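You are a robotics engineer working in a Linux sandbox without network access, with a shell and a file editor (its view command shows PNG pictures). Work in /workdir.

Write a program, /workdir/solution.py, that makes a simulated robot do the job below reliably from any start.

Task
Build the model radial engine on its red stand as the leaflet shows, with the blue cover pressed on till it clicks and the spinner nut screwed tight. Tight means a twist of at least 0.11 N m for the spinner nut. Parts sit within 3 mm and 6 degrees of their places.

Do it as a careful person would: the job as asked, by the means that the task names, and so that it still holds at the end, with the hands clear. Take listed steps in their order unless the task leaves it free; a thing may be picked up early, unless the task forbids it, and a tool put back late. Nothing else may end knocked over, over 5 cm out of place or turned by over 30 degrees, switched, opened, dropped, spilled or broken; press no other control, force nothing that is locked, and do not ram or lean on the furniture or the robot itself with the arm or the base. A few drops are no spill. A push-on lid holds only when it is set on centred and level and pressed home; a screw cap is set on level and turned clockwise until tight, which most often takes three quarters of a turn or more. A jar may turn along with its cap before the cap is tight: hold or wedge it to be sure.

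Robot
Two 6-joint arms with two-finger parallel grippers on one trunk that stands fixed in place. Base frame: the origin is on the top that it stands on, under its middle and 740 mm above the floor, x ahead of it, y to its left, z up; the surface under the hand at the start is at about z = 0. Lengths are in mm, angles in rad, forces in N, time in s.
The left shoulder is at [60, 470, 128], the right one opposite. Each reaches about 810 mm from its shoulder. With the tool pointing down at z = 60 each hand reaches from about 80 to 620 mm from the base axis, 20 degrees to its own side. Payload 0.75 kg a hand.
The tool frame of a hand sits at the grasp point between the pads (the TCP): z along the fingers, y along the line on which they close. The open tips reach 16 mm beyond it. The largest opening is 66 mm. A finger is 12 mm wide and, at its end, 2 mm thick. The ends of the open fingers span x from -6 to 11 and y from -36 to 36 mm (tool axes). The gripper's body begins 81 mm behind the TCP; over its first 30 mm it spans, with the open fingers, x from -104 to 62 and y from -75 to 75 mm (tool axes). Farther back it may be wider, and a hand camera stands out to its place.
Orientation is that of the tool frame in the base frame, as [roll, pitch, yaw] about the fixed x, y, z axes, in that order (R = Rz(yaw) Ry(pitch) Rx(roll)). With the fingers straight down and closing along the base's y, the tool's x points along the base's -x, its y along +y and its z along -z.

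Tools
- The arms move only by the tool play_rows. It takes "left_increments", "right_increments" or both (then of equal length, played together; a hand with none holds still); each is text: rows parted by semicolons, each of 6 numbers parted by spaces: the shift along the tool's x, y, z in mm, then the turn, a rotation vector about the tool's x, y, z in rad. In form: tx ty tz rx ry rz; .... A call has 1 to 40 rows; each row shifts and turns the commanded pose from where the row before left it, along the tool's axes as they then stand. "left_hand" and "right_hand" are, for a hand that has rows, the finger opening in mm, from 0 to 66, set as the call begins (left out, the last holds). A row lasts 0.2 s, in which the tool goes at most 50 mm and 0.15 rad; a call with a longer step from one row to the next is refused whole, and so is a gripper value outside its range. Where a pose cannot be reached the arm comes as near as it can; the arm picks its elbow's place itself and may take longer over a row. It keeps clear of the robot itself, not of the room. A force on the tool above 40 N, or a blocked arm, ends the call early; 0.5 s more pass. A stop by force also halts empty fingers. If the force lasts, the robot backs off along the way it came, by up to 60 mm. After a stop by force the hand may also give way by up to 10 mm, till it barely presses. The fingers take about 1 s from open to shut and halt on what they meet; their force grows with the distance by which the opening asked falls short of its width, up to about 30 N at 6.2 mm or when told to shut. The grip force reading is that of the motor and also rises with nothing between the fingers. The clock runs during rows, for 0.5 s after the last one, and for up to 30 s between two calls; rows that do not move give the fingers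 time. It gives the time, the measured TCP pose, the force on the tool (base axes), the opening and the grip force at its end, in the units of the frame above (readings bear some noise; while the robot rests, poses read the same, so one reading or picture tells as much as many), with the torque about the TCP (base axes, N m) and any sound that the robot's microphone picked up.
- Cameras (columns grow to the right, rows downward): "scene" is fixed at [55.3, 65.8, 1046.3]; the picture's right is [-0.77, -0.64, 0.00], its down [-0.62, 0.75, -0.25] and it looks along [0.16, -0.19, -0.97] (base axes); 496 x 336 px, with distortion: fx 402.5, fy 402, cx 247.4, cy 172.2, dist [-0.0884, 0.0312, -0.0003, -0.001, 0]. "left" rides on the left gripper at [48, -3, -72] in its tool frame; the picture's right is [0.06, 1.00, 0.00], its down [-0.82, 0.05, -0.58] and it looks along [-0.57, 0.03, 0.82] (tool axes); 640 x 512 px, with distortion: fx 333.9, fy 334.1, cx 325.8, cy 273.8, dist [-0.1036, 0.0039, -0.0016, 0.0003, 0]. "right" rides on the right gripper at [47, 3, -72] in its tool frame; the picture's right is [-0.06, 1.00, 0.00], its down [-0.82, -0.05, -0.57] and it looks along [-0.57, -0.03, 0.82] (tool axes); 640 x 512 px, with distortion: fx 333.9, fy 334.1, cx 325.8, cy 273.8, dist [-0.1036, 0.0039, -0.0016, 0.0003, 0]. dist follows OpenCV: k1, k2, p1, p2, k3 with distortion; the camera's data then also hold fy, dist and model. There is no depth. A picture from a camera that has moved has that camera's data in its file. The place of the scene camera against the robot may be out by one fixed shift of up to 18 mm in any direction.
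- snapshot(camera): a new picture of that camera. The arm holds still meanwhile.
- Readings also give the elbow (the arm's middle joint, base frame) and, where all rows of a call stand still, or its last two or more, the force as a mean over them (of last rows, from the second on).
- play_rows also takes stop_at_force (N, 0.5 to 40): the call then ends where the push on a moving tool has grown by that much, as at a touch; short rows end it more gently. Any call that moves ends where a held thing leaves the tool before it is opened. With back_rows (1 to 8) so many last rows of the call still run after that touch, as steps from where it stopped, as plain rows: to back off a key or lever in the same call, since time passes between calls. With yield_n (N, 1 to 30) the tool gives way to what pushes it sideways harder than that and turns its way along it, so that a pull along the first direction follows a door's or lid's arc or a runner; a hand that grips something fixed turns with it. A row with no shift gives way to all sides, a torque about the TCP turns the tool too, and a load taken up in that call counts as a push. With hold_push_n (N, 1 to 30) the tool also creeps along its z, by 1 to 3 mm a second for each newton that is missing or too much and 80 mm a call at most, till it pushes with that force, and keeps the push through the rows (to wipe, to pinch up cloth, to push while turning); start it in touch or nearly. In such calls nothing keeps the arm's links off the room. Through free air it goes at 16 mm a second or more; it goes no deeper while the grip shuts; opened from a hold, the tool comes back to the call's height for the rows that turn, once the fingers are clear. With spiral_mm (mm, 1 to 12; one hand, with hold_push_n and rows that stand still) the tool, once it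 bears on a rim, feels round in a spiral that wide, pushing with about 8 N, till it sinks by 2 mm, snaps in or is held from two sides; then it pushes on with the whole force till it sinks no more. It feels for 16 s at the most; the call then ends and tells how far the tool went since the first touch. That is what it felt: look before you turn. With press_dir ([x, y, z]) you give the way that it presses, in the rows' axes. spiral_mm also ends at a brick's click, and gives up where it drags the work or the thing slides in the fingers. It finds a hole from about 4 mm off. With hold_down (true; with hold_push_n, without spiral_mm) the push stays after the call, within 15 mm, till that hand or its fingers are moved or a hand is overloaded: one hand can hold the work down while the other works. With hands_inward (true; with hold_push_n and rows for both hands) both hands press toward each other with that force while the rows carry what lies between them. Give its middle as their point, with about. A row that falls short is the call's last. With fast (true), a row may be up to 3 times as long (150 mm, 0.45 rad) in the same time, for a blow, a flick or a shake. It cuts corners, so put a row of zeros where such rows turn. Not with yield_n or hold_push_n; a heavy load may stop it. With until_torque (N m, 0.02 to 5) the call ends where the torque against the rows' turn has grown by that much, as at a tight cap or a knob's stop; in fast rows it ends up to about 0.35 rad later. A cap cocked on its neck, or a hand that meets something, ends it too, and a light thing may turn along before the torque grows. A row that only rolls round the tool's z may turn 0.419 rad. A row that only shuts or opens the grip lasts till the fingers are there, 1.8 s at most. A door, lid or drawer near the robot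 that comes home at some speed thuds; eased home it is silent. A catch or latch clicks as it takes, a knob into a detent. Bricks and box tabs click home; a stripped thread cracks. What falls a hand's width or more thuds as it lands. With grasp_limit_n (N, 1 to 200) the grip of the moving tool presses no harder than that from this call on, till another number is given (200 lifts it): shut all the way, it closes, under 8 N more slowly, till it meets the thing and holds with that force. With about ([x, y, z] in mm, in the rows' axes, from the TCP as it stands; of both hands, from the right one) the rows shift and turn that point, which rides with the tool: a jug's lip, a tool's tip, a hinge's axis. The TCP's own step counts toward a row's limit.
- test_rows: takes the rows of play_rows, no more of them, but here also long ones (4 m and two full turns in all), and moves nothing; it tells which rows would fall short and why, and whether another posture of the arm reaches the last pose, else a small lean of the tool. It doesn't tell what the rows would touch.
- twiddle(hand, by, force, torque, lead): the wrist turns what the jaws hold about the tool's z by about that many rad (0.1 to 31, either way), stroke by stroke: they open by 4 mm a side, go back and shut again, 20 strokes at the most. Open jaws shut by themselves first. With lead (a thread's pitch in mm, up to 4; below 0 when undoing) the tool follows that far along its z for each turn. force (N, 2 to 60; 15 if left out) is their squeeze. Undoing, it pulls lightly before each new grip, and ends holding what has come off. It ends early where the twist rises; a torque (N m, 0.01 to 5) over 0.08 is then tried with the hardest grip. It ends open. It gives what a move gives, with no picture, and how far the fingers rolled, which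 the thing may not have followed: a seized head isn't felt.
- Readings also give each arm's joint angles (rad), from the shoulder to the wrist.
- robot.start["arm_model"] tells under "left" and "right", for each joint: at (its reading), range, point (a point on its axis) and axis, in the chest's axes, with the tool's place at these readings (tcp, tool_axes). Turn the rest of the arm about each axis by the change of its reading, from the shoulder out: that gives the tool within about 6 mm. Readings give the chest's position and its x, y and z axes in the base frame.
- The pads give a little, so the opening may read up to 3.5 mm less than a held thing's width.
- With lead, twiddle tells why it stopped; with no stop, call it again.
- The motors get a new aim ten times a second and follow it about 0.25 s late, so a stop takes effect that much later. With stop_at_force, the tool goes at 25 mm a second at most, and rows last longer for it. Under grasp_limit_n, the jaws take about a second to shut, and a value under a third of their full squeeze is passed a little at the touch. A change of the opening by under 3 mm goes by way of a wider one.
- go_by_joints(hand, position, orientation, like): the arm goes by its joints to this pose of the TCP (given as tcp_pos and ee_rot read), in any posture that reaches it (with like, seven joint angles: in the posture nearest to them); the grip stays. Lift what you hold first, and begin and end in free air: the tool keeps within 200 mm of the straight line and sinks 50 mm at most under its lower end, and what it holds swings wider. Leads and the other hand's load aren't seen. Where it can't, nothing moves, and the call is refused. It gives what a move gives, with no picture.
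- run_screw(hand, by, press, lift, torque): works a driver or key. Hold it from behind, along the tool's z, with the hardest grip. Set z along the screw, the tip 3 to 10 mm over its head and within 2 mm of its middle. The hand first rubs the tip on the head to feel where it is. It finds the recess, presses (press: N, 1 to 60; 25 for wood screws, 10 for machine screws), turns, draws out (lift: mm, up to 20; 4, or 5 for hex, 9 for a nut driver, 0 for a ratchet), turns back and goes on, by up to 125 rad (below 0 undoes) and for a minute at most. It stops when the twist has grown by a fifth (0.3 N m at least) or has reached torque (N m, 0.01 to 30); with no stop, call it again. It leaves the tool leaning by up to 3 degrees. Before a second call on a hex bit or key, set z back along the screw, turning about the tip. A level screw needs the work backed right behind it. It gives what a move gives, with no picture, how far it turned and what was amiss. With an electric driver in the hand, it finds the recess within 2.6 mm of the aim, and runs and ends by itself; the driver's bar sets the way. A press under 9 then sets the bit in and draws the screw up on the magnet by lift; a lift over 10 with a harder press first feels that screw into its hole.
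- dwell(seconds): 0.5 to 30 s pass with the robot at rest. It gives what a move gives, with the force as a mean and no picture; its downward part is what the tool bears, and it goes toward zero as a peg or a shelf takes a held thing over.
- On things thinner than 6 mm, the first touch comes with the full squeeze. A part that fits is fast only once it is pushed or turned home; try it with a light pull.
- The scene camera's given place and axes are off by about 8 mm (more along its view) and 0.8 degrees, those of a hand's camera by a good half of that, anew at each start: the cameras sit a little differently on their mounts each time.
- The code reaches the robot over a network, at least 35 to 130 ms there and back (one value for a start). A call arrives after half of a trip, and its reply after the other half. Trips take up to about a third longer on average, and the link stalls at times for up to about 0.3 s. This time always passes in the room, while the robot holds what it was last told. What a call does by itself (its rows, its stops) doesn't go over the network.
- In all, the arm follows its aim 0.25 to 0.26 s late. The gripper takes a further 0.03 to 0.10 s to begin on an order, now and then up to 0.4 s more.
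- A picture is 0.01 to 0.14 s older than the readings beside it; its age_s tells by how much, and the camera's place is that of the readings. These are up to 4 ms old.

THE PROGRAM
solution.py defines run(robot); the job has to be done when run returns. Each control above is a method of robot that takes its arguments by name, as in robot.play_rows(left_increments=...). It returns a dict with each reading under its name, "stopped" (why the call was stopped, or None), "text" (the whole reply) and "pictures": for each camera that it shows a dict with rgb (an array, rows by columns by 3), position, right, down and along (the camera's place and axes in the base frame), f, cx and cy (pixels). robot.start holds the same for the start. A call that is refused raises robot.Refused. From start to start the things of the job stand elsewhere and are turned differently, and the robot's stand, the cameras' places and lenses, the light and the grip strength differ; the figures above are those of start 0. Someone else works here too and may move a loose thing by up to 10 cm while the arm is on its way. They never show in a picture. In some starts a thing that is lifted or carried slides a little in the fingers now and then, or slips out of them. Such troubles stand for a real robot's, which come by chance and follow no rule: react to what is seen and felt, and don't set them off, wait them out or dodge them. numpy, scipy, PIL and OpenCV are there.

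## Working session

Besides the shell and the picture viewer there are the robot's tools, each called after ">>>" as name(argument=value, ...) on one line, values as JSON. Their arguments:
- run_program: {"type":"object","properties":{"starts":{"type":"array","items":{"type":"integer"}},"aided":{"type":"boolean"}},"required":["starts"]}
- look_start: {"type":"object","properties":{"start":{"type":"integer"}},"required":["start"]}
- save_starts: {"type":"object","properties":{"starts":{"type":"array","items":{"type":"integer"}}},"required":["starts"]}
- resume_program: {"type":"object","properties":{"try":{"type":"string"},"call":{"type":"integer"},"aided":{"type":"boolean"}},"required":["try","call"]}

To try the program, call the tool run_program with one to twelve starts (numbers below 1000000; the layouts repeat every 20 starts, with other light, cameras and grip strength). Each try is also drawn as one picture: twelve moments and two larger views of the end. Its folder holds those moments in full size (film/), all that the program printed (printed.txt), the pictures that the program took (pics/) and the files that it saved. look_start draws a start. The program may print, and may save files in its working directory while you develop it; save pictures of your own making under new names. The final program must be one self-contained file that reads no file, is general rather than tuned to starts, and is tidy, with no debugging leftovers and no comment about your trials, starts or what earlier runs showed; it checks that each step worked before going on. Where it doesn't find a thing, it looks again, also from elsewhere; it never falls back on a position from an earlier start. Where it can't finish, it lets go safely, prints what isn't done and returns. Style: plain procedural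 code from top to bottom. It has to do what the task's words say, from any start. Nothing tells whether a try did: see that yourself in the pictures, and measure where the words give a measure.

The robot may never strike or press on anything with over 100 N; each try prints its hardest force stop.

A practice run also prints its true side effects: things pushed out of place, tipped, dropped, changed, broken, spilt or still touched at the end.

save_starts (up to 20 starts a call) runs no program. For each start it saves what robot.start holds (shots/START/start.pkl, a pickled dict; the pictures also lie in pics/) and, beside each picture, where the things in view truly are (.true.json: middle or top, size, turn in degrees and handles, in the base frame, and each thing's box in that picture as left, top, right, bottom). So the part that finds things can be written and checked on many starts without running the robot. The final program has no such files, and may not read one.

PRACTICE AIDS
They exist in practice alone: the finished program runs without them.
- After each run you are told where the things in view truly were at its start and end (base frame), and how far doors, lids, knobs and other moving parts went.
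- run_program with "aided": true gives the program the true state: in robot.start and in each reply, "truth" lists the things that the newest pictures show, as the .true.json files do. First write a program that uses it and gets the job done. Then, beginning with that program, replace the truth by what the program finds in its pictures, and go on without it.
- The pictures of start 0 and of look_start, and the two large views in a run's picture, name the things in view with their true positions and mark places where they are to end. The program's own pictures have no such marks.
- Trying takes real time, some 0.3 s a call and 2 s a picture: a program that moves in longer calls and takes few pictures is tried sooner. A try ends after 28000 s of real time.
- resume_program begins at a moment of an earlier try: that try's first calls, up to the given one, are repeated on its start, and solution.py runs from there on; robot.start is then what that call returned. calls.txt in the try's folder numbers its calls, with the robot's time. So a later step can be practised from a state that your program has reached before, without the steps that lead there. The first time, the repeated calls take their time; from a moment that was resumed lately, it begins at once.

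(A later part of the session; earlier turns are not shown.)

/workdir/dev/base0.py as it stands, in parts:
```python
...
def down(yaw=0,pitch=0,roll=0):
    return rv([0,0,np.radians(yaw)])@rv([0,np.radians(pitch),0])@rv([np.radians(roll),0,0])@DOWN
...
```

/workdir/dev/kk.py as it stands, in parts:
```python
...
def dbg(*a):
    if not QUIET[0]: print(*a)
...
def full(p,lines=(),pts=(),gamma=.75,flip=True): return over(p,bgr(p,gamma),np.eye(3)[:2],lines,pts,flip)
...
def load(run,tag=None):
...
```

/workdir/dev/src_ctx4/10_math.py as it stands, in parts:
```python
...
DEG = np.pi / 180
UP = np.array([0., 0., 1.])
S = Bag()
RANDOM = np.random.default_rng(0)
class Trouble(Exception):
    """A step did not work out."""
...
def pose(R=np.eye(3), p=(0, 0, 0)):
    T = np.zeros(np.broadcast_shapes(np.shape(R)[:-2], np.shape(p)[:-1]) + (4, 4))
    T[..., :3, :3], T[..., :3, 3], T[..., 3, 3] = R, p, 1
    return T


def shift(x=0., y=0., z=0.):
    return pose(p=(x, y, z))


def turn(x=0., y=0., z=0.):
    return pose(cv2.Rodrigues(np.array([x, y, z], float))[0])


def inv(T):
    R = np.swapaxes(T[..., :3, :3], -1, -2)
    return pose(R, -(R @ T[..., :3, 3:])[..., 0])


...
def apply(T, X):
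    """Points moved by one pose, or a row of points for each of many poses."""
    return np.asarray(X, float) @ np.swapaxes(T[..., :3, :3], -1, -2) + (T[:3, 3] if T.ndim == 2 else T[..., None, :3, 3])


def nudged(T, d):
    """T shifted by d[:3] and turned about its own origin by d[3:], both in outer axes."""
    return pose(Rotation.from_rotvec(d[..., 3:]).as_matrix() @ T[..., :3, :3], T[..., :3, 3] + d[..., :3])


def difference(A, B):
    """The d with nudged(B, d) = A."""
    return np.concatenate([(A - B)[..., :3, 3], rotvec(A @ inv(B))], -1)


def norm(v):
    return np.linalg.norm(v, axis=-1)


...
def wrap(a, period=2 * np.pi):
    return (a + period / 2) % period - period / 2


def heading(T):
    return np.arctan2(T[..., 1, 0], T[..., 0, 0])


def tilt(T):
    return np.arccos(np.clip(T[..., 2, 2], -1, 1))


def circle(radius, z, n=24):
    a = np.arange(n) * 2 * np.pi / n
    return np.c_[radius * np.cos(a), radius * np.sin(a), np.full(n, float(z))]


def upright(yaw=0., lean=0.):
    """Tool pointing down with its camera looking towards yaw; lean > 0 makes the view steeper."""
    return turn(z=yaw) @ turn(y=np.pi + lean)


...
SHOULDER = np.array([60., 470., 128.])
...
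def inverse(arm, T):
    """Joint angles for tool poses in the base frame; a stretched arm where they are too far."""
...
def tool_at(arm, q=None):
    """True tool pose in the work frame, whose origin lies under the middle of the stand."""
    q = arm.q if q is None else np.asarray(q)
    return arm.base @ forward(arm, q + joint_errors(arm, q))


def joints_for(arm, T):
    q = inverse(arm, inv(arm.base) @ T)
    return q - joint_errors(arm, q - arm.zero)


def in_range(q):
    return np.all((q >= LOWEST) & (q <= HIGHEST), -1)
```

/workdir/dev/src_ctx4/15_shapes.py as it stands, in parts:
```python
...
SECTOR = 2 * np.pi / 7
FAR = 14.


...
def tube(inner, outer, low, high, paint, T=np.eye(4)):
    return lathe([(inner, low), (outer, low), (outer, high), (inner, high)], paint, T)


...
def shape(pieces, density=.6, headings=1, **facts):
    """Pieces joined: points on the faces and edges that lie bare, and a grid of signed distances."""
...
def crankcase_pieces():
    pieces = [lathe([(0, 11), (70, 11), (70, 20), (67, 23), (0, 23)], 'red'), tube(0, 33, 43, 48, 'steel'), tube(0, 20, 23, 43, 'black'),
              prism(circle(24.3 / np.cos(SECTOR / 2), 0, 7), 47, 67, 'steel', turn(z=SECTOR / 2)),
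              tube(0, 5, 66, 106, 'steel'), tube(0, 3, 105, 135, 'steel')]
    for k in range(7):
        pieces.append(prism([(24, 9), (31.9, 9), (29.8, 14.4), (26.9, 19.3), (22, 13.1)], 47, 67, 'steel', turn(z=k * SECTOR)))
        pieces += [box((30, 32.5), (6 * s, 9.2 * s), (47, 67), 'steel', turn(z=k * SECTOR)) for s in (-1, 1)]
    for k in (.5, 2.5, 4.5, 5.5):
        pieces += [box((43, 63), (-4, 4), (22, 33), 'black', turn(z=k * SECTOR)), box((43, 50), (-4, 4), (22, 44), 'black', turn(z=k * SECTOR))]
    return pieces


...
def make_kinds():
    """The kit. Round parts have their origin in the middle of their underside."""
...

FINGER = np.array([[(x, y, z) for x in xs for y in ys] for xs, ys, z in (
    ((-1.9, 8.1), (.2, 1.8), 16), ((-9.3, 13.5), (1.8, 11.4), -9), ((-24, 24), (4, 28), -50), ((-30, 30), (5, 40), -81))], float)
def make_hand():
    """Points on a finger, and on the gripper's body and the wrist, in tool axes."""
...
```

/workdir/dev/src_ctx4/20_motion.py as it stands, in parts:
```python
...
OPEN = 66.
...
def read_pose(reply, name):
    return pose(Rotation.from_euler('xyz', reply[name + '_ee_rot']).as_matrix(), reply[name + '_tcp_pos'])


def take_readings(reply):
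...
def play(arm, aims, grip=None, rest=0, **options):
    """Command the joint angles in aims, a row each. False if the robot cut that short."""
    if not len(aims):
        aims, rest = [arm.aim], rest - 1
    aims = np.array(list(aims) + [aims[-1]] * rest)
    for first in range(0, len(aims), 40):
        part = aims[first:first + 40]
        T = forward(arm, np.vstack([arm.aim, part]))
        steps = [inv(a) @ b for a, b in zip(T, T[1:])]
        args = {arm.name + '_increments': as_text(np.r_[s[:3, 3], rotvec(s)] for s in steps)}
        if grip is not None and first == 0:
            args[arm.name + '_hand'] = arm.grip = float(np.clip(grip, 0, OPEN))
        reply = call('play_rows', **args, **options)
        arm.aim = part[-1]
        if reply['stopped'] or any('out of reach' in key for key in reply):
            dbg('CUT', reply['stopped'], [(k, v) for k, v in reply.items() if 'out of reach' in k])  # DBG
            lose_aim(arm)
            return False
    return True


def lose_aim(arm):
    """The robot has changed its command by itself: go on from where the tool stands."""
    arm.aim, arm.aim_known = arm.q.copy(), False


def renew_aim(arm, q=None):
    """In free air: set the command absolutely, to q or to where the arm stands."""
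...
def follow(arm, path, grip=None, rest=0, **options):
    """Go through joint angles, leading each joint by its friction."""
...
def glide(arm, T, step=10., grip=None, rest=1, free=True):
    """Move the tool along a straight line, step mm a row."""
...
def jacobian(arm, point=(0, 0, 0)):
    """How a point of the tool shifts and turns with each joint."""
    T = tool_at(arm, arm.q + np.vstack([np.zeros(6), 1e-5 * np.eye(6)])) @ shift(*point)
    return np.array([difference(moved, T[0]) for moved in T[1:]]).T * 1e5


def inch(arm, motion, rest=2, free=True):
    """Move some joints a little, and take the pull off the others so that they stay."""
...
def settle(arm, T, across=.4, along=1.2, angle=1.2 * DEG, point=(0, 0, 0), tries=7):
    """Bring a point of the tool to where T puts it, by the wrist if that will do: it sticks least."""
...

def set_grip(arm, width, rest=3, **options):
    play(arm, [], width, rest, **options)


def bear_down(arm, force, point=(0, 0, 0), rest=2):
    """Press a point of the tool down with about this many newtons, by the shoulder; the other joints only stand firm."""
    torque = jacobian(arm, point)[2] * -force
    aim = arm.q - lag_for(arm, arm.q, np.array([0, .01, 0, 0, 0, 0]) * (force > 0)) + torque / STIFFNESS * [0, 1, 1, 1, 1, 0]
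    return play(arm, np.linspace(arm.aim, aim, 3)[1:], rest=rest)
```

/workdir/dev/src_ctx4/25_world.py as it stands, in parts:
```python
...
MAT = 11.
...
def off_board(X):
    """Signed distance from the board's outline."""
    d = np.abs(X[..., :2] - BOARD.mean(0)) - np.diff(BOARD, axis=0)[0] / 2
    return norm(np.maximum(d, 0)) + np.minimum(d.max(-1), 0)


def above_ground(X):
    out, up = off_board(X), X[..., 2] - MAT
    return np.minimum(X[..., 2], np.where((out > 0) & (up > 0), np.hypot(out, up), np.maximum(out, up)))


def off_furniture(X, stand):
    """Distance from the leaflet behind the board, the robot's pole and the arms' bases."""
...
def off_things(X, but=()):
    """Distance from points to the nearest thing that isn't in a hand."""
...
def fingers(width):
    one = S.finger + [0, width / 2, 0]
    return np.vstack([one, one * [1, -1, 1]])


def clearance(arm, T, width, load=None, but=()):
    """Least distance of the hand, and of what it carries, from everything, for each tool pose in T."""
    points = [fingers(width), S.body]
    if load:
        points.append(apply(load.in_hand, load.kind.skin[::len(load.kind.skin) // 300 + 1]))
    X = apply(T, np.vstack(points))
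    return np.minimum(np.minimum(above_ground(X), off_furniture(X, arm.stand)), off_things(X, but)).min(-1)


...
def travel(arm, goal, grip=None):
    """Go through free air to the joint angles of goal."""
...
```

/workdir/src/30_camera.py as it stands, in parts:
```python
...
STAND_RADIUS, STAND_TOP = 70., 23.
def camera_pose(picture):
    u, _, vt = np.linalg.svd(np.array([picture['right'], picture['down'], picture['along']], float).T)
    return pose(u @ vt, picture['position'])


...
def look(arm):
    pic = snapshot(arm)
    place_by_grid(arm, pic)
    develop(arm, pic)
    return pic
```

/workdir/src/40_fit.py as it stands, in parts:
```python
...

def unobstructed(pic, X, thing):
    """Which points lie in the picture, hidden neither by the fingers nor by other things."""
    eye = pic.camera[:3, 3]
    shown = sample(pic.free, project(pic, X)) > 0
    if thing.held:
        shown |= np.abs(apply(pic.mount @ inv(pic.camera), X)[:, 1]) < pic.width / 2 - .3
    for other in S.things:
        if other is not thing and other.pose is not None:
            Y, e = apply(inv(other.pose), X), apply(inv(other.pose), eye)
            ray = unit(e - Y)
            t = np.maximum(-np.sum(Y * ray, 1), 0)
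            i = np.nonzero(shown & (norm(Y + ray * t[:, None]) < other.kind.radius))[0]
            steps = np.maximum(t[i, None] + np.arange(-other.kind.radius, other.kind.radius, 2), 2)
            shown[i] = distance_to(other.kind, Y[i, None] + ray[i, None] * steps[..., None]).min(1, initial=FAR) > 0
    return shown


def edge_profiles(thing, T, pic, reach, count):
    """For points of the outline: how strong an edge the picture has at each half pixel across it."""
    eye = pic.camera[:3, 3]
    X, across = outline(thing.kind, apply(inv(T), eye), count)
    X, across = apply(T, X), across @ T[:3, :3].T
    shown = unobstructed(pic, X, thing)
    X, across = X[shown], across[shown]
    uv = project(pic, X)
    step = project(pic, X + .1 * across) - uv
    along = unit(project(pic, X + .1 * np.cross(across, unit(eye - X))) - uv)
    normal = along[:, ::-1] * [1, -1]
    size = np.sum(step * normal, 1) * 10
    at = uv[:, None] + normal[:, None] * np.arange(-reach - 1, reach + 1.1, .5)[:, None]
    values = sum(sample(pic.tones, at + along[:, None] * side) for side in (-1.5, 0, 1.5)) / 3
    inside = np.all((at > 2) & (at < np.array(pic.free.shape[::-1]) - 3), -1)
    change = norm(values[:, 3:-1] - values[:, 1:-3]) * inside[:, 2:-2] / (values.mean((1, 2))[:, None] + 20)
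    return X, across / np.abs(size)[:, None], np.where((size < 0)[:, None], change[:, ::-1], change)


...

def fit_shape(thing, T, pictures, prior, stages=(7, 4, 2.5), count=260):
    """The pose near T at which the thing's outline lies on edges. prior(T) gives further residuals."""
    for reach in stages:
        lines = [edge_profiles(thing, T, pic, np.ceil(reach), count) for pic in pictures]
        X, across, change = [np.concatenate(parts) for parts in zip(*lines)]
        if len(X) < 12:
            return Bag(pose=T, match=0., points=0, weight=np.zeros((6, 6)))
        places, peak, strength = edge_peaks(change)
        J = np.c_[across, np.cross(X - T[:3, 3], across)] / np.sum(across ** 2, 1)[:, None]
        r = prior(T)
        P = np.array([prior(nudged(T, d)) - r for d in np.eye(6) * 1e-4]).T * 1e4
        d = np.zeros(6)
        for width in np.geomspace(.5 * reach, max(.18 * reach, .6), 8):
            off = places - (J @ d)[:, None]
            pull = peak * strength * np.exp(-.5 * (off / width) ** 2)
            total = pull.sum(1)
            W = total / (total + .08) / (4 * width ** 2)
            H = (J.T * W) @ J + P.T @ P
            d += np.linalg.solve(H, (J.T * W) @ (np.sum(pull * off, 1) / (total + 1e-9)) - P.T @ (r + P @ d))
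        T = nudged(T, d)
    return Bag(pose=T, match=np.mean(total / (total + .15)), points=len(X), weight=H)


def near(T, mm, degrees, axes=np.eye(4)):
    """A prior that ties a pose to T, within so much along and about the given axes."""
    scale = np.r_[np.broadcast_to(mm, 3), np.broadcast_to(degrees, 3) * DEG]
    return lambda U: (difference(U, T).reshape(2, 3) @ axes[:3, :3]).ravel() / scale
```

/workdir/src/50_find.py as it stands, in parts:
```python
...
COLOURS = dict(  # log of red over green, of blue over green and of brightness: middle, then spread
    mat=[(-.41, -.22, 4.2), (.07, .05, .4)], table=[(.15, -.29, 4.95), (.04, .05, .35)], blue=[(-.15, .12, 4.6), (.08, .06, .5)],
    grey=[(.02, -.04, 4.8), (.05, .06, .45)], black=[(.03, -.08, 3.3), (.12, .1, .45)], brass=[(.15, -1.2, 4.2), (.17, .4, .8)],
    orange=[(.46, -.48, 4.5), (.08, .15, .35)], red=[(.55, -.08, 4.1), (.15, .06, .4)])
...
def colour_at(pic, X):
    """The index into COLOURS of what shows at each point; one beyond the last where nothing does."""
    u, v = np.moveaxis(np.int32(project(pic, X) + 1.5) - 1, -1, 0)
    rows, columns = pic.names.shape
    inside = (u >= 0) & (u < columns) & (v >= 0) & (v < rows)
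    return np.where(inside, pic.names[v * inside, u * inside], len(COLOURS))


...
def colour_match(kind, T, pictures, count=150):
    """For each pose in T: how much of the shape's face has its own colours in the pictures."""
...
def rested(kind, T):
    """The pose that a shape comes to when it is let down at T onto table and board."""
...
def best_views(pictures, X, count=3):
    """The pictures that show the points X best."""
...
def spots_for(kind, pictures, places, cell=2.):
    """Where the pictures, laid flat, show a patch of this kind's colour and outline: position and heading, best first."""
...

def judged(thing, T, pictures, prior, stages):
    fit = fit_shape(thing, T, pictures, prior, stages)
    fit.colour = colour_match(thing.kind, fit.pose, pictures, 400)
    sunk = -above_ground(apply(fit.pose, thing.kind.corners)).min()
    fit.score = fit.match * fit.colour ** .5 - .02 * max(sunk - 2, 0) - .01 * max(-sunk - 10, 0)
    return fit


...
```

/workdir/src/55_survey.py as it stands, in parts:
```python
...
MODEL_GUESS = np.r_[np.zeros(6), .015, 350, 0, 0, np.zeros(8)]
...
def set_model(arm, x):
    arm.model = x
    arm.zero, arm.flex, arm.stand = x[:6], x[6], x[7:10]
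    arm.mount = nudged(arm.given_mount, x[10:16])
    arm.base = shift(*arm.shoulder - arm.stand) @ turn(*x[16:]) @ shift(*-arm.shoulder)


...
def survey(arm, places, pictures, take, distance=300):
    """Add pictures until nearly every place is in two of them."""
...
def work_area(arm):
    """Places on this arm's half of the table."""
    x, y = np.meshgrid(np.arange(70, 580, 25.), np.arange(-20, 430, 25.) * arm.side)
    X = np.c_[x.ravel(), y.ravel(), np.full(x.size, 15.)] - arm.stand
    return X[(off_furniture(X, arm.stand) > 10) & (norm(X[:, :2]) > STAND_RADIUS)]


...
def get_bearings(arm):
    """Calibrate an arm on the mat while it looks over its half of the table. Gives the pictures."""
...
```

```bash
cd /workdir; python3 - <<'E'
p='/workdir/src/40_fit.py'; s=open(p).read()
s=s.replace("def unobstructed(pic, X, thing):","def unobstructed(pic, X, thing, among):").replace("    for other in S.things:\n        if other is not thing and other.pose is not None:\n            Y, e","    for other in among:\n        if other is not thing and other.pose is not None:\n            Y, e")
s=s.replace("def edge_profiles(thing, T, pic, reach, count):","def edge_profiles(thing, T, pic, reach, count, among):").replace("shown = unobstructed(pic, X, thing)","shown = unobstructed(pic, X, thing, among)")
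s=s.replace("def fit_shape(thing, T, pictures, prior, stages=(7, 4, 2.5), count=260):","def fit_shape(thing, T, pictures, prior, stages=(7, 4, 2.5), count=260, among=None):")
s=s.replace("edge_profiles(thing, T, pic, np.ceil(reach), count)","edge_profiles(thing, T, pic, np.ceil(reach), count, S.things if among is None else among)")
open(p,'w').write(s)

p='/workdir/src/50_find.py'; s=open(p).read()
a=s.index('def judged(')
s=s[:a]+'''def levelled(kind, T):
    """T laid flat if it nearly is, and on the ground if it nearly is; also whether it lies flat."""
    ups = np.array([T[:3, :3] @ lie[2, :3] for lie in kind.lies + kind.odd_lies])
    up = ups[np.argmax(ups[:, 2])]
    flat = up[2] > np.cos(6 * DEG)
    if flat:
        T = nudged(T @ shift(*kind.middle), np.r_[0, 0, 0, np.cross(up, UP)]) @ shift(*-kind.middle)
    X = apply(T, np.vstack([kind.skin, kind.corners]))
    gap = above_ground(X).min()
    return shift(z=-gap * (abs(gap) < 3.5)) @ T, flat


def judged(thing, T, pictures, prior, stages=(7, 4, 2.5)):
    fit = fit_shape(thing, T, pictures, prior, stages)
    fit.colour = colour_match(thing.kind, fit.pose, pictures, 400)
    fit.score = fit.match * fit.colour ** .5
    fit.good = fit.match > .42 and fit.colour > .42
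    return fit


def pose_at(thing, spot, pictures, lies):
    """The best fit of a thing near a spot, whichever way it lies."""
    kind, fits = thing.kind, []
    for lie in lies:
        T = shift(*spot.at) @ turn(z=spot.heading) @ lie @ shift(*-kind.middle)
        for size in (1, .4):
            T = rested(kind, T)
            jolts = RANDOM.normal(size=(200, 6)) * [4, 4, 0, 0, 0, 5 / kind.radius] * size
            jolts[:, 2] = RANDOM.choice([0, 7], 200) * (off_board(spot.at) < 0)
            options = nudged(T, jolts)
            T = options[np.argsort(colour_match(kind, options, pictures))[-8:]].mean(0)
            T[:3, :3] = Rotation.from_matrix(T[:3, :3]).as_matrix()
        sway = 12 if kind.headings > 1 else 6
        fit = judged(thing, T, pictures, near(T, 4, (sway, sway, 10)))
        sunk = -above_ground(apply(fit.pose, kind.corners)).min()
        fit.score -= .02 * max(sunk - 2, 0) + .01 * max(-sunk - 10, 0)
        fits.append(fit)
    return max(fits, key=lambda fit: fit.score)


def find(things, pictures, places, odd=False):
    """Give poses to lost things of one kind, as far as the pictures show such things at places not yet taken."""
    kind, fits = things[0].kind, []
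    spots = [s for s in spots_for(kind, pictures, places)
             if off_furniture(s.at, S.arms[0].stand) > 3 and off_things(s.at[None])[0] > 2 and norm(s.at[:2]) > 60]
    for spot in spots[:len(things) + 3]:
        views = best_views(pictures, spot.at + kind.skin[::50] - kind.middle)
        if views and spot.score > .3:
            fit = pose_at(things[0], spot, views, kind.lies + kind.odd_lies * odd)
            dbg('  spot', kind.name, spot.at, '%.2f %.2f %.2f' % (spot.score, fit.match, fit.colour), told(fit.pose))  # DBG
            fits += [(fit.score * spot.score, fit.pose)] * int(fit.good)
    things = list(things)
    for _, T in sorted(fits, key=lambda fit: -fit[0]):
        if things and np.mean(off_things(apply(T, kind.skin)) < -1) < .05:
            things.pop().pose = levelled(kind, T)[0]


def refit(thing, pic, mm, degrees, axes=np.eye(4)):
    """The best fit in one picture near the pose that the thing is thought to have, from several starts."""
    middle = shift(*thing.kind.middle)
    prior = near(thing.pose @ middle, mm, degrees, axes)
    jolts = RANDOM.normal(size=(120, 2, 3)) * [np.broadcast_to(mm, 3), np.broadcast_to(degrees, 3) * DEG]
    starts = nudged(thing.pose @ middle, (jolts @ axes[:3, :3].T).reshape(-1, 6)) @ inv(middle)
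    starts = [thing.pose, *starts[np.argsort(colour_match(thing.kind, starts, [pic]))[-3:]]]
    fits = [judged(thing, T, [pic], lambda U: prior(U @ middle), (10, 6, 4, 2.5)) for T in starts]
    return max(fits, key=lambda fit: fit.score - .004 * np.sum(prior(fit.pose @ middle) ** 2))
'''
open(p,'w').write(s)

p='/workdir/src/55_survey.py'; s=open(p).read()
s+='''

def take_turn(arm):
    """Get the other arm out of the way."""
    for other in S.arms:
        if other is not arm and norm(other.q - other.home) > .15:
            travel(other, other.home)


def take_stock():
    """Calibrate both arms and find the parts."""
    pictures = []
    for arm in S.arms:
        take_turn(arm)
        pictures += get_bearings(arm)
    places = np.vstack([work_area(arm) for arm in S.arms])
    for name in ('exhaust', 'propeller', 'cover', 'ignition', 'cylinder', 'nut', 'housing', 'spacer'):
        find(S.parts[name], pictures, places)
    S.views = [Bag(camera=pic.camera, K=pic.K, dist=pic.dist, names=pic.names) for pic in pictures]


def search(thing):
    """Look for a part: first around where it was last, then all over the table."""
    for reach in (130, np.inf) if thing.last is not None else (np.inf,):
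        middle = np.zeros(3) if thing.last is None else thing.last
        for arm in sorted(S.arms, key=lambda arm: norm(arm.shoulder - arm.stand - middle)):
            places = work_area(arm)
            places = places[norm((places - middle)[:, :2]) < reach]
            if thing.pose is None and len(places):
                take_turn(arm)
                pictures = survey(arm, places, [], look, 260)
                if pictures:
                    find([thing], pictures, places, odd=True)
    if thing.pose is None:
        raise Trouble('the %s is nowhere to be seen' % thing.kind.name)


def lose(thing):
    thing.last, thing.pose, thing.held = thing.pose[:3, 3], None, False
'''
open(p,'w').write(s)

p='/workdir/src/25_world.py'; s=open(p).read()
s=s.replace('''    return np.minimum(np.minimum(above_ground(X), off_furniture(X, arm.stand)), off_things(X, but)).min(-1)
''','''    height = above_ground(X)
    return np.minimum.reduce([height, 3 + height / 4, off_furniture(X, arm.stand), off_things(X, but)]).min(-1)


def within_reach(arm, T, q):
    return in_range(q) & (q[..., 2] > .6) & (np.abs(q[..., 5]) < 2.75) & ((T[..., 1, 3] + arm.stand[1]) * arm.side > -190)
''')
s=s.replace('"""Least distance of the hand, and of what it carries, from everything, for each tool pose in T."""','"""Least distance of the hand and its load from everything, for each tool pose in T. The ground counts as nearer, for its pegs."""')
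open(p,'w').write(s)

p='/workdir/src/20_motion.py'; s=open(p).read()
s=s.replace('''            lose_aim(arm)
            return False
    return True
''','''            lose_aim(arm)
        if arm.load and arm.width < arm.load.gap - 7:
            raise Trouble('the %s slipped out of the fingers' % arm.load.kind.name)
        if arm.aim is not last:
            return False
    return True
''').replace("        arm.aim = part[-1]\n","        arm.aim = last = part[-1]\n")
s=s.replace('''def set_grip(''','''def plunge(arm, T, point=(0, 0, 0), step=2.5):
    """A short way down or up to T by the shoulder, while the wrist keeps a point of the tool on its line."""
    joints, motion = [1, 3, 4, 5], np.zeros(6)
    miss = difference(T @ shift(*point), tool_at(arm) @ shift(*point))
    motion[joints] = np.linalg.solve(jacobian(arm, point)[[0, 1, 2, 5]][:, joints], miss[[0, 1, 2, 5]])
    return follow(arm, arm.q + np.outer(np.linspace(0, 1, int(abs(miss[2]) / step) + 2)[1:], np.clip(motion, -.1, .1)), rest=2)


def set_grip(''')
open(p,'w').write(s)
E
cat > src/60_plan.py <<'E'


# ---------------------------------------------------------------- planning grips

TIP = shift(-3.1, 0, -16)
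HOVER, LIFT = 40., 34.
ROOM_TO_TAKE, ROOM_TO_LEAVE = 12., 7.
DETOUR = 1.5


def grips(options):
    """Tool poses in a part's frame, with the part's width there and how much worse than the best each is."""
    poses, gaps, costs, seating = map(np.array, zip(*options))
    return Bag(poses=poses, gaps=gaps, costs=costs, seating=seating)


def side_grips(height, gap, yaws=(0,)):
    return grips([(shift(z=height + 5 * abs(np.sin(lean))) @ upright(yaw, lean) @ TIP, gap, ((lean - .1) / .7) ** 2 + 4 * yaw ** 2, abs(lean) < .75)
                  for lean in np.arange(-50, 51, 10) * DEG for yaw in yaws])


def ring_grips():
    return grips([(shift(0, -56.5, 5) @ turn(x=roll * DEG) @ upright(yaw, lean * DEG) @ shift(z=6) @ TIP, 10, (lean / 15) ** 2, True)
                  for roll in (10, 20, 30) for yaw in (0, np.pi) for lean in (-15, 0, 15)])


def cylinder_grips():
    """Across the barrel, best with the camera over the foot; and from end to end, to roll it over."""
    across = [(shift(-8, 0, 0) @ turn(x=roll * DEG) @ upright(yaw, lean * DEG) @ shift(z=5) @ TIP, 23,
               (wrap(roll, 180) / 30) ** 2 + ((lean - 12) / 35) ** 2 + .8 * (yaw == 0), abs(roll) < 90 and abs(lean) < 40)
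              for roll in (-20, -10, 0, 10, 20, 180) for yaw in (np.pi, 0) for lean in (-48, -32, -24, -16, -8, 0, 8, 16, 24, 32, 48)]
    along = [(turn(x=roll * DEG) @ upright(yaw) @ TIP, 56.6, 1., False) for roll in range(0, 360, 10) for yaw in (np.pi / 2, -np.pi / 2)]
    return grips(across + along)


def teach_handling(kinds):
    """For each kind: its grips, the turns that leave it the same, its seat on the engine, the point that
    goes in first, and the heights over the seat at which it meets something narrow."""
    round_about = 24
    for kind, holds, count, seat, gates in (
            (kinds.exhaust, ring_grips(), round_about, shift(z=33), [6]),
            (kinds.cylinder, cylinder_grips(), 1, shift(53.65, 0, 57), [19]),
            (kinds.cover, side_grips(10.5, 31.8), round_about, shift(z=67), [68, 39]),
            (kinds.ignition, side_grips(3, 44.8), round_about, shift(z=73.8), [61, 13]),
            (kinds.housing, side_grips(2, 32.5), round_about, shift(z=86.6), [48.5, 19.5]),
            (kinds.propeller, side_grips(3, 25.5, (-.25, 0, .25)), 2, shift(z=106) @ turn(z=np.pi / 2), [29]),
            (kinds.spacer, side_grips(2, 22.7), round_about, shift(z=119), [16]),
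            (kinds.nut, side_grips(2, 25.8), round_about, shift(z=133), [2])):
        kind.grips, kind.seat, kind.gates = holds, seat, gates
        kind.turns = np.array([turn(z=2 * np.pi * k / count) for k in range(count)])
        kind.nose = (-26.5, 0, -9) if kind is kinds.cylinder else (0, 0, 0)


def seen_free(X):
    """Whether some picture showed bare ground behind each of these points."""
    free = np.zeros(X.shape[:-1], bool)
    for pic in S.views:
        eye = pic.camera[:3, 3]
        behind = X + (X - eye) * (X[..., 2:] - MAT / 2) / (eye[2] - X[..., 2:])
        free |= colour_at(pic, X) == np.where(off_board(behind) < 0, list(COLOURS).index('mat'), list(COLOURS).index('table'))
    return free


def strain(arm, T, rise):
    """How awkward these tool poses are; infinite where the arm cannot reach them, or not from behind and above."""
    q = joints_for(arm, T)
    able = within_reach(arm, T, q) & (T[..., 2, 2] < -.45)
    for other in (T @ shift(z=-HOVER), shift(z=rise) @ T):
        able &= within_reach(arm, other, joints_for(arm, other))
    cost = (np.arccos(np.clip(-T[..., 2, 2], -1, 1)) / .9) ** 2 + 2 * np.maximum(.9 - q[..., 2], 0) + .15 * q[..., 3] ** 2
    return np.where(able, cost, np.inf)


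def crowding(arm, T, opening, thing):
    """How cramped the hand is at each of these poses and behind them; infinite where it doesn't fit."""
    room = np.minimum(*[clearance(arm, T @ shift(z=-back), min(opening, OPEN), but=[thing]) for back in (0, HOVER / 2)])
    return np.where(room > 1, .25 * np.maximum(4.5 - room, 0), np.inf)


def visits(arm, thing, poses, room, rise, usable=True):
    """The cost of having the hand at the thing, for each of its poses (rows) and grips (columns)."""
    holds = thing.kind.grips
    T = poses[:, None] @ holds.poses
    cost = np.where(usable, strain(arm, T, rise), np.inf)
    for gap in np.unique(holds.gaps):
        rows, columns = np.nonzero(np.isfinite(cost) & (holds.gaps == gap))
        for first in range(0, len(rows), 60):
            some = rows[first:first + 60], columns[first:first + 60]
            cost[some] += crowding(arm, T[some], gap + room, thing)
    return cost


def taking(arm, thing):
    """Like visits, for picking the thing up. Unseen spots and grips that have failed count against."""
    kind = thing.kind
    poses = thing.pose @ kind.turns
    cost = visits(arm, thing, poses, ROOM_TO_TAKE, lift_for(thing))
    rows, columns = np.nonzero(np.isfinite(cost))
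    T = poses[rows] @ kind.grips.poses[columns]
    if len(T) and norm(thing.pose[:2, 3]) > STAND_RADIUS:
        tips = np.array([(x, y, 16.) for x in (-2, 3, 8) for y in (-1, 1)]) * (kind.grips.gaps[columns, None, None] * [0, .5, 0] + [1, 7, 1])
        cost[rows, columns] += 1.2 * (1 - seen_free(apply(T, tips)).mean(1))
    for failed in thing.failed:
        cost[rows, columns] += np.exp(-(norm(T[:, :3, :3] - failed[:3, :3]).sum(1) / 1.2) ** 2)
    return cost


def lift_for(thing):
    """How far a thing must rise to come free of pegs, or of the engine if it is on it."""
    if norm(thing.pose[:2, 3]) > STAND_RADIUS:
        return LIFT
    return max(clear_height(thing.kind) + thing.kind.seat[2, 3] - thing.pose[2, 3], 10)


def clear_height(kind):
    """The height over its seat from which a part is let down."""
    return (kind.gates[0] if kind is S.kinds.cylinder else SHAFT_TOP - kind.seat[2, 3]) + 10


def parking_poses(thing):
    """Poses on bare mat where the thing could be put down, to be taken again."""
    kind = thing.kind
    x, y = np.meshgrid(np.arange(-140, 80, 30.), np.arange(-210, 211, 30.))
    spots = np.c_[x.ravel(), y.ravel(), np.full(x.size, MAT)]
    around = spots[:, None] + np.vstack([circle(r, 2) for r in np.linspace(8, min(kind.radius + 6, 62), 4)])
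    room = np.minimum(off_things(around + [0, 0, 10], [thing]).min(1), FAR)
    bare = (seen_free(around).mean(1) > .97) & (room > 10) & (norm(spots[:, :2]) > STAND_RADIUS + 45)
    spots = spots[bare][np.argsort(norm(spots[bare] - [-60, 0, 0]))][:12]
    lies = kind.lies[:1] + (kind.lies[2:5:2] if thing.pose[2, 2] < -.5 else [])
    return np.array([shift(*spot) @ shift(z=-apply(lie, kind.corners)[:, 2].min()) @ turn(z=yaw * DEG) @ lie
                     for spot in spots for yaw in range(0, 360, 30) for lie in lies]).reshape(-1, 4, 4)


def move_of(thing, takes, which, goal, cost, parking):
    a, g = which
    holds = thing.kind.grips
    return Bag(arm=S.arms[a], thing=thing, turn=thing.kind.turns[np.argmin(takes[a, :, g])], grip=holds.poses[g], gap=holds.gaps[g],
               goal=goal, cost=cost, parking=parking)


def best_of(cost):
    return np.unravel_index(np.argmin(cost), cost.shape)


def by_parking(thing, takes, seating):
    """The best move to a parking pose; seating is the cost of finishing, by arm and grip."""
    holds, poses = thing.kind.grips, parking_poses(thing)
    if not len(poses):
        return None
    at = np.array([[strain(arm, P @ holds.poses, LIFT) for arm in S.arms] for P in poses]) + holds.costs
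    checked, first = set(), takes.min(1)
    for _ in range(400):
        onward = (at + seating).min((1, 2))
        total = (at + first).min((1, 2)) + np.minimum(onward, 20 + 5 * tilt(poses)) + DETOUR
        p = np.argmin(total)
        if not np.isfinite(total[p]):
            return None
        legs = [best_of(at[p] + first)] + [best_of(at[p] + seating)] * int(np.isfinite(onward[p]))
        if all((p, leg) in checked for leg in legs):
            return move_of(thing, takes, legs[0], poses[p], total[p], True)
        for a, g in set(legs):
            if (p, (a, g)) not in checked:
                at[p, a, g] += crowding(S.arms[a], poses[p] @ holds.poses[g], holds.gaps[g] + ROOM_TO_TAKE, thing)
                checked.add((p, (a, g)))
    return None


def plan(things, seat):
    """The best next move to bring one of these like things to a seat: straight there, or to a parking pose first."""
    kind, moves = things[0].kind, []
    goals = seat @ kind.turns
    gives = np.array([visits(arm, things[0], S.engine.pose @ goals, ROOM_TO_LEAVE, clear_height(kind), kind.grips.seating) for arm in S.arms])
    takes = [np.array([taking(arm, thing) for arm in S.arms]) for thing in things]
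    for thing, take in zip(things, takes):
        cost = take.min(1) + gives.min(1) + kind.grips.costs
        a, g = best_of(cost)
        moves.append(move_of(thing, take, (a, g), goals[np.argmin(gives[a, :, g])], cost[a, g], False))
    best = min(moves, key=lambda move: move.cost)
    if best.cost > (gives.min(1) + kind.grips.costs).min() + DETOUR + 1 and not best.thing.parked > 2:
        thing, take = min(zip(things, takes), key=lambda pair: (pair[1] + kind.grips.costs).min())
        best = min(filter(None, [best, by_parking(thing, take, gives.min(1))]), key=lambda move: move.cost)
    if not np.isfinite(best.cost):
        raise Trouble('no hand can take the %s as it lies' % kind.name)
    return best
E
cat > src/70_handle.py <<'E'


# ---------------------------------------------------------------- picking and placing

def check_in_hand(arm, pic):
    """Measure how the load sits in the fingers."""
    thing, tool = arm.load, tool_at(arm)
    thing.pose = tool @ thing.in_hand
    fit = refit(thing, pic, (2.5, .6, 1.5), (3, 6, 3), tool)
    dbg('   in hand', told(inv(tool) @ fit.pose, thing.in_hand), '%.2f %.2f' % (fit.match, fit.colour), 'w', arm.width)  # DBG
    if fit.match > .3:
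        thing.pose, thing.in_hand = fit.pose, inv(tool) @ fit.pose


def check_engine(pic):
    """Measure where the engine stands; it is loose on the mat."""
    flat = shift(*S.engine.pose[:2, 3]) @ turn(z=heading(S.engine.pose))
    fit = fit_shape(S.engine, flat, [pic], near(flat, (1.5, 1.5, .5), (.1, .1, 2)), count=500)
    dbg('   engine', told(fit.pose), '%.2f' % fit.match, fit.points, 'grid', getattr(pic, 'grid', None))  # DBG
    if fit.match > .25:
        S.engine.pose = fit.pose


def check_place(arm, thing):
    """Look at a part that should lie before the hand, and measure its pose. False if it isn't there."""
    pic = look(arm)
    if norm(thing.pose[:2, 3]) < STAND_RADIUS:
        check_engine(pic)
        fit = refit(thing, pic, (1.2, 1.2, 2.5), (3, 3, 4))
    else:
        sway = 2 if levelled(thing.kind, thing.pose)[1] else 5
        fit = refit(thing, pic, (4, 4, .8), (sway, sway, 8))
    dbg('   place', thing.kind.name, told(fit.pose), 'moved', told(fit.pose, thing.pose), '%.2f %.2f' % (fit.match, fit.colour), truth_near(thing.kind, fit.pose))  # DBG
    if fit.good:
        thing.pose = fit.pose
    return fit.good


def pick_up(move):
    arm, thing = move.arm, move.thing
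    thing.pose = thing.pose @ move.turn
    opening, planned = min(move.gap + ROOM_TO_TAKE, OPEN), thing.pose @ move.grip
    take_turn(arm)
    travel(arm, joints_for(arm, planned @ shift(z=-HOVER)), opening)
    if not check_place(arm, thing):
        lose(thing)
        raise Trouble('the %s is not where it was' % thing.kind.name)
    T = thing.pose @ move.grip
    if norm((T - planned)[:3, 3]) > 8 or clearance(arm, T, opening, but=[thing]) < -.5:
        raise Trouble('the %s has shifted' % thing.kind.name)
    thing.failed.append(T)
    glide(arm, T @ shift(z=-22), 7)
    settle(arm, T @ shift(z=-22), 1.5, 3, 2.5 * DEG, FINGERTIP, 3)
    glide(arm, T, 4, rest=2)
    settle(arm, T, 1.2, 1, 2.5 * DEG, FINGERTIP, 3)
    miss = apply(inv(T) @ tool_at(arm), FINGERTIP) - FINGERTIP
    dbg('   at grip', miss)  # DBG
    if norm(miss) > 4:
        raise Trouble('the fingers did not get round the %s' % thing.kind.name)
    set_grip(arm, 0, 4)
    dbg('   shut', arm.width, arm.squeeze)  # DBG
    if not move.gap - 7.5 < arm.width < move.gap + 3:
        raise Trouble('the fingers did not close on the %s' % thing.kind.name)
    tool, lift = tool_at(arm), lift_for(thing)
    thing.in_hand = inv(tool) @ thing.pose
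    thing.in_hand[1, 3] += (inv(tool) @ T @ shift(*FINGERTIP))[1, 3] * -1
    thing.held, thing.gap, arm.load = True, arm.width, thing
    plunge(arm, shift(z=min(lift, 14)) @ tool, FINGERTIP)
    glide(arm, shift(z=lift) @ tool, 6)
    check_in_hand(arm, look(arm))
    thing.failed.pop()


def let_go(arm):
    """Open the fingers a little and draw back."""
    thing = arm.load
    inch(arm, np.zeros(6), 1, free=False)
    thing.pose, thing.held, arm.load = tool_at(arm) @ thing.in_hand, False, None
    set_grip(arm, thing.gap + 1 + ROOM_TO_LEAVE)
    glide(arm, tool_at(arm) @ shift(z=-HOVER), 6)


def holding_at(thing, T, height):
    """The tool pose that holds a thing so high over the pose T."""
    return shift(z=height) @ T @ inv(thing.in_hand)


def park(move):
    arm, thing = move.arm, move.thing
    travel(arm, joints_for(arm, holding_at(thing, move.goal, LIFT)))
    check_in_hand(arm, look(arm))
    glide(arm, holding_at(thing, move.goal, 5), 6)
    settle(arm, holding_at(thing, move.goal, 5), 3, 2, 2 * DEG, tries=1)
    plunge(arm, holding_at(thing, move.goal, -1.5))
    let_go(arm)
    thing.pose, thing.parked, thing.failed = levelled(thing.kind, thing.pose)[0], thing.parked + 1, []
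    if not check_place(arm, thing):
        lose(thing)


def sight(arm):
    """Measure the load and the engine in one picture."""
    pic = look(arm)
    check_in_hand(arm, pic)
    check_engine(pic)


def off_seat(thing, goal):
    """Where the thing's leading point is, against where it has to end."""
    return apply(thing.pose, thing.kind.nose) - apply(S.engine.pose @ goal, thing.kind.nose)


def pass_gate(arm, goal, gate):
    """Line the load up just over a narrow place and let it in; failing that, feel around it."""
    thing = arm.load
    for aside in np.vstack([np.zeros((2, 3)), circle(.9, 0, 4), circle(1.4, 0, 5)]):
        def over(height):
            return holding_at(thing, S.engine.pose @ goal @ shift(*aside), height)

        glide(arm, over(gate + 4), 4)
        sight(arm)
        nose = apply(thing.in_hand, thing.kind.nose)
        settle(arm, over(gate + 3.5), .35, 1.5, 1.5 * DEG, nose)
        thing.pose = tool_at(arm) @ thing.in_hand; dbg('   over gate', off_seat(thing, goal))  # DBG
        depth = max(gate - 6, -3)
        plunge(arm, over(depth), nose)
        thing.pose = tool_at(arm) @ thing.in_hand; dbg('   by arm', off_seat(thing, goal))  # DBG
        sight(arm)
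        dbg('   gate', gate, off_seat(thing, goal), truth_near(thing.kind, thing.pose))  # DBG
        if off_seat(thing, goal)[2] < max(gate - 2.5, 1):
            return
        plunge(arm, shift(z=gate + 2 - off_seat(thing, goal)[2]) @ tool_at(arm), nose)
    raise Trouble('the %s does not go in' % thing.kind.name)


def snap_on(arm, nose):
    clicks = S.clicks
    for force in (6, 10, 15, 20, 26):
        bear_down(arm, force, nose, 3)
        if S.clicks > clicks:
            dbg('   click at', force)  # DBG
            return True
    return False


def insert(move):
    arm, thing, goal = move.arm, move.thing, move.goal
    travel(arm, joints_for(arm, holding_at(thing, S.engine.pose @ goal, clear_height(thing.kind))))
    sight(arm)
    for gate in thing.kind.gates:
        pass_gate(arm, goal, gate)
    nose = apply(thing.in_hand, thing.kind.nose)
    if off_seat(thing, goal)[2] > 16:
        glide(arm, holding_at(thing, S.engine.pose @ goal, 7), 4, free=False)
    plunge(arm, holding_at(thing, S.engine.pose @ goal, -2), nose)
    if thing.kind is S.kinds.cover:
        thing.clicked = snap_on(arm, nose)
    thing.pose = tool_at(arm) @ thing.in_hand; dbg('   down', off_seat(thing, goal))  # DBG
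    let_go(arm)
    if not check_place(arm, thing):
        lose(thing)
        raise Trouble('the %s did not stay on the engine' % thing.kind.name)
    dbg('   ON', thing.kind.name, told(inv(S.engine.pose @ goal) @ thing.pose))  # DBG


def is_seated(thing, seat):
    off = inv(S.engine.pose @ seat) @ thing.pose
    return norm(off[:3, 3]) < 2.8 and tilt(off) < 5.5 * DEG and getattr(thing, 'clicked', True)


def recover():
    """After a mishap: hands empty and clear."""
    for arm in S.arms:
        thing = arm.load
        if thing and arm.width < thing.gap - 7:
            thing.pose, arm.load = tool_at(arm) @ thing.in_hand, None
            lose(thing)
        elif thing:
            put_aside(arm)
        if clearance(arm, tool_at(arm), arm.width) < 10:
            if arm.grip < arm.width - 3:
                set_grip(arm, arm.width + ROOM_TO_LEAVE)
            glide(arm, tool_at(arm) @ shift(z=-HOVER), 6)


def put_aside(arm):
    """Put the load down on bare mat, or failing that let go where it is."""
    thing = arm.load
    thing.pose = tool_at(arm) @ thing.in_hand
    poses = parking_poses(thing)
    cost = strain(arm, poses @ inv(thing.in_hand), LIFT)
    if norm(thing.pose[:2, 3]) < STAND_RADIUS:
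        glide(arm, shift(z=lift_for(thing)) @ tool_at(arm), 4, free=False)
    for P in poses[np.argsort(cost)][:np.isfinite(cost).sum()]:
        if np.isfinite(crowding(arm, P @ inv(thing.in_hand), thing.gap + ROOM_TO_TAKE, thing)):
            return park(Bag(arm=arm, thing=thing, goal=P))
    let_go(arm)


def mount(things, seat):
    """Bring one of these like things to its seat on the engine, and give it."""
    for _ in range(9):
        try:
            for thing in things:
                if thing.pose is None and (thing.last is not None or all(other.pose is None for other in things)):
                    search(thing)
            found = [thing for thing in things if thing.pose is not None]
            begun = [thing for thing in found if thing.parked or norm(thing.pose[:2, 3]) < STAND_RADIUS]
            move = plan(begun or found, seat)
            dbg('MOVE', move.arm.name, move.thing.kind.name, told(move.thing.pose), 'park ' + told(move.goal) if move.parking else 'seat', '%.1f' % move.cost, 'grip', told(move.grip @ turn(y=np.pi)))  # DBG
            pick_up(move)
            if move.parking:
                park(move)
            else:
                insert(move)
                if is_seated(move.thing, seat):
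                    return move.thing
        except Trouble as trouble:
            print('Trying again:', trouble)
            dbg('TROUBLE', trouble)  # DBG
            recover()
    raise Trouble('the %s could not be fitted' % things[0].kind.name)
E
cat > src/80_start.py <<'E'


# ---------------------------------------------------------------- the job

def lens_of(picture):
    K = np.array([[picture['f'], 0, picture['cx']], [0, picture.get('fy', picture['f']), picture['cy']], [0, 0, 1]], float)
    return Bag(K=K, dist=np.array(picture.get('dist', np.zeros(5)), float), size=np.shape(picture['rgb'])[:2])


def make_world():
    S.kinds = make_kinds()
    teach_handling(S.kinds)
    S.finger, S.body = make_hand()
    S.engine = Bag(kind=S.kinds.crankcase, pose=np.eye(4), held=False)
    S.parts = {name: [Bag(kind=kind, pose=None, last=None, held=False, parked=0, failed=[]) for _ in range(7 if name == 'cylinder' else 1)]
               for name, kind in vars(S.kinds).items() if hasattr(kind, 'seat')}
    S.things = [S.engine] + sum(S.parts.values(), [])


def set_up(robot):
    S.robot, S.arms, S.clicks = robot, [], 0
    S.settles = []  # DBG
    make_world()
    for name, side in (('left', 1), ('right', -1)):
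        picture = robot.start['pictures'][name]
        arm = Bag(name=name, side=side, shoulder=SHOULDER * [1, side, 1], drift=np.zeros(6), band=np.zeros((2, 6)),
                  sightings=[], tips=None, grip=OPEN, load=None, lens=lens_of(picture),
                  given_mount=inv(read_pose(robot.start, name)) @ camera_pose(picture))
        set_model(arm, MODEL_GUESS)
        arm.home = inverse(arm, shift(250, 410 * side, 260) @ upright(-.3 * side))
        S.arms.append(arm)
    take_readings(robot.start)
    for arm in S.arms:
        lose_aim(arm)
        renew_aim(arm, arm.home)
E
python3 - <<'E'
p='/workdir/src/15_shapes.py'; s=open(p).read()
s=s.replace("FAR = 14.\n","SHAFT_TOP = 135.\nFAR = 14.\n").replace("tube(0, 3, 105, 135, 'steel')","tube(0, 3, 105, SHAFT_TOP, 'steel')")
s=s.replace("FINGER = np.array(","FINGERTIP = np.array([3.1, 0, 16])\nFINGER = np.array(")
open(p,'w').write(s)
p='/workdir/src/60_plan.py'; s=open(p).read()
s=s.replace("TIP = shift(-3.1, 0, -16)","TIP = shift(*-FINGERTIP)")
open(p,'w').write(s)
p='/workdir/src/70_handle.py'; s=open(p).read()
s=s.replace("thing.in_hand[1, 3] += (inv(tool) @ T @ shift(*FINGERTIP))[1, 3] * -1","thing.in_hand[1, 3] -= apply(inv(tool) @ T, FINGERTIP)[1]")
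open(p,'w').write(s)
E
cat dev/kk.py | grep -n "colours\|unobstructed\|def init" 
```

```text
14:    d=pickle.load(open(f,'rb')); p=Bag(**d); p.rgb=np.float32(cv2.imdecode(d['png'],1)[:,:,::-1]); colours(p); return p
59:def init():
92:    X,a=outline(thing.kind,apply(inv(T),p.camera[:3,3]),500); X=apply(T,X); sh=unobstructed(p,X,thing)
```

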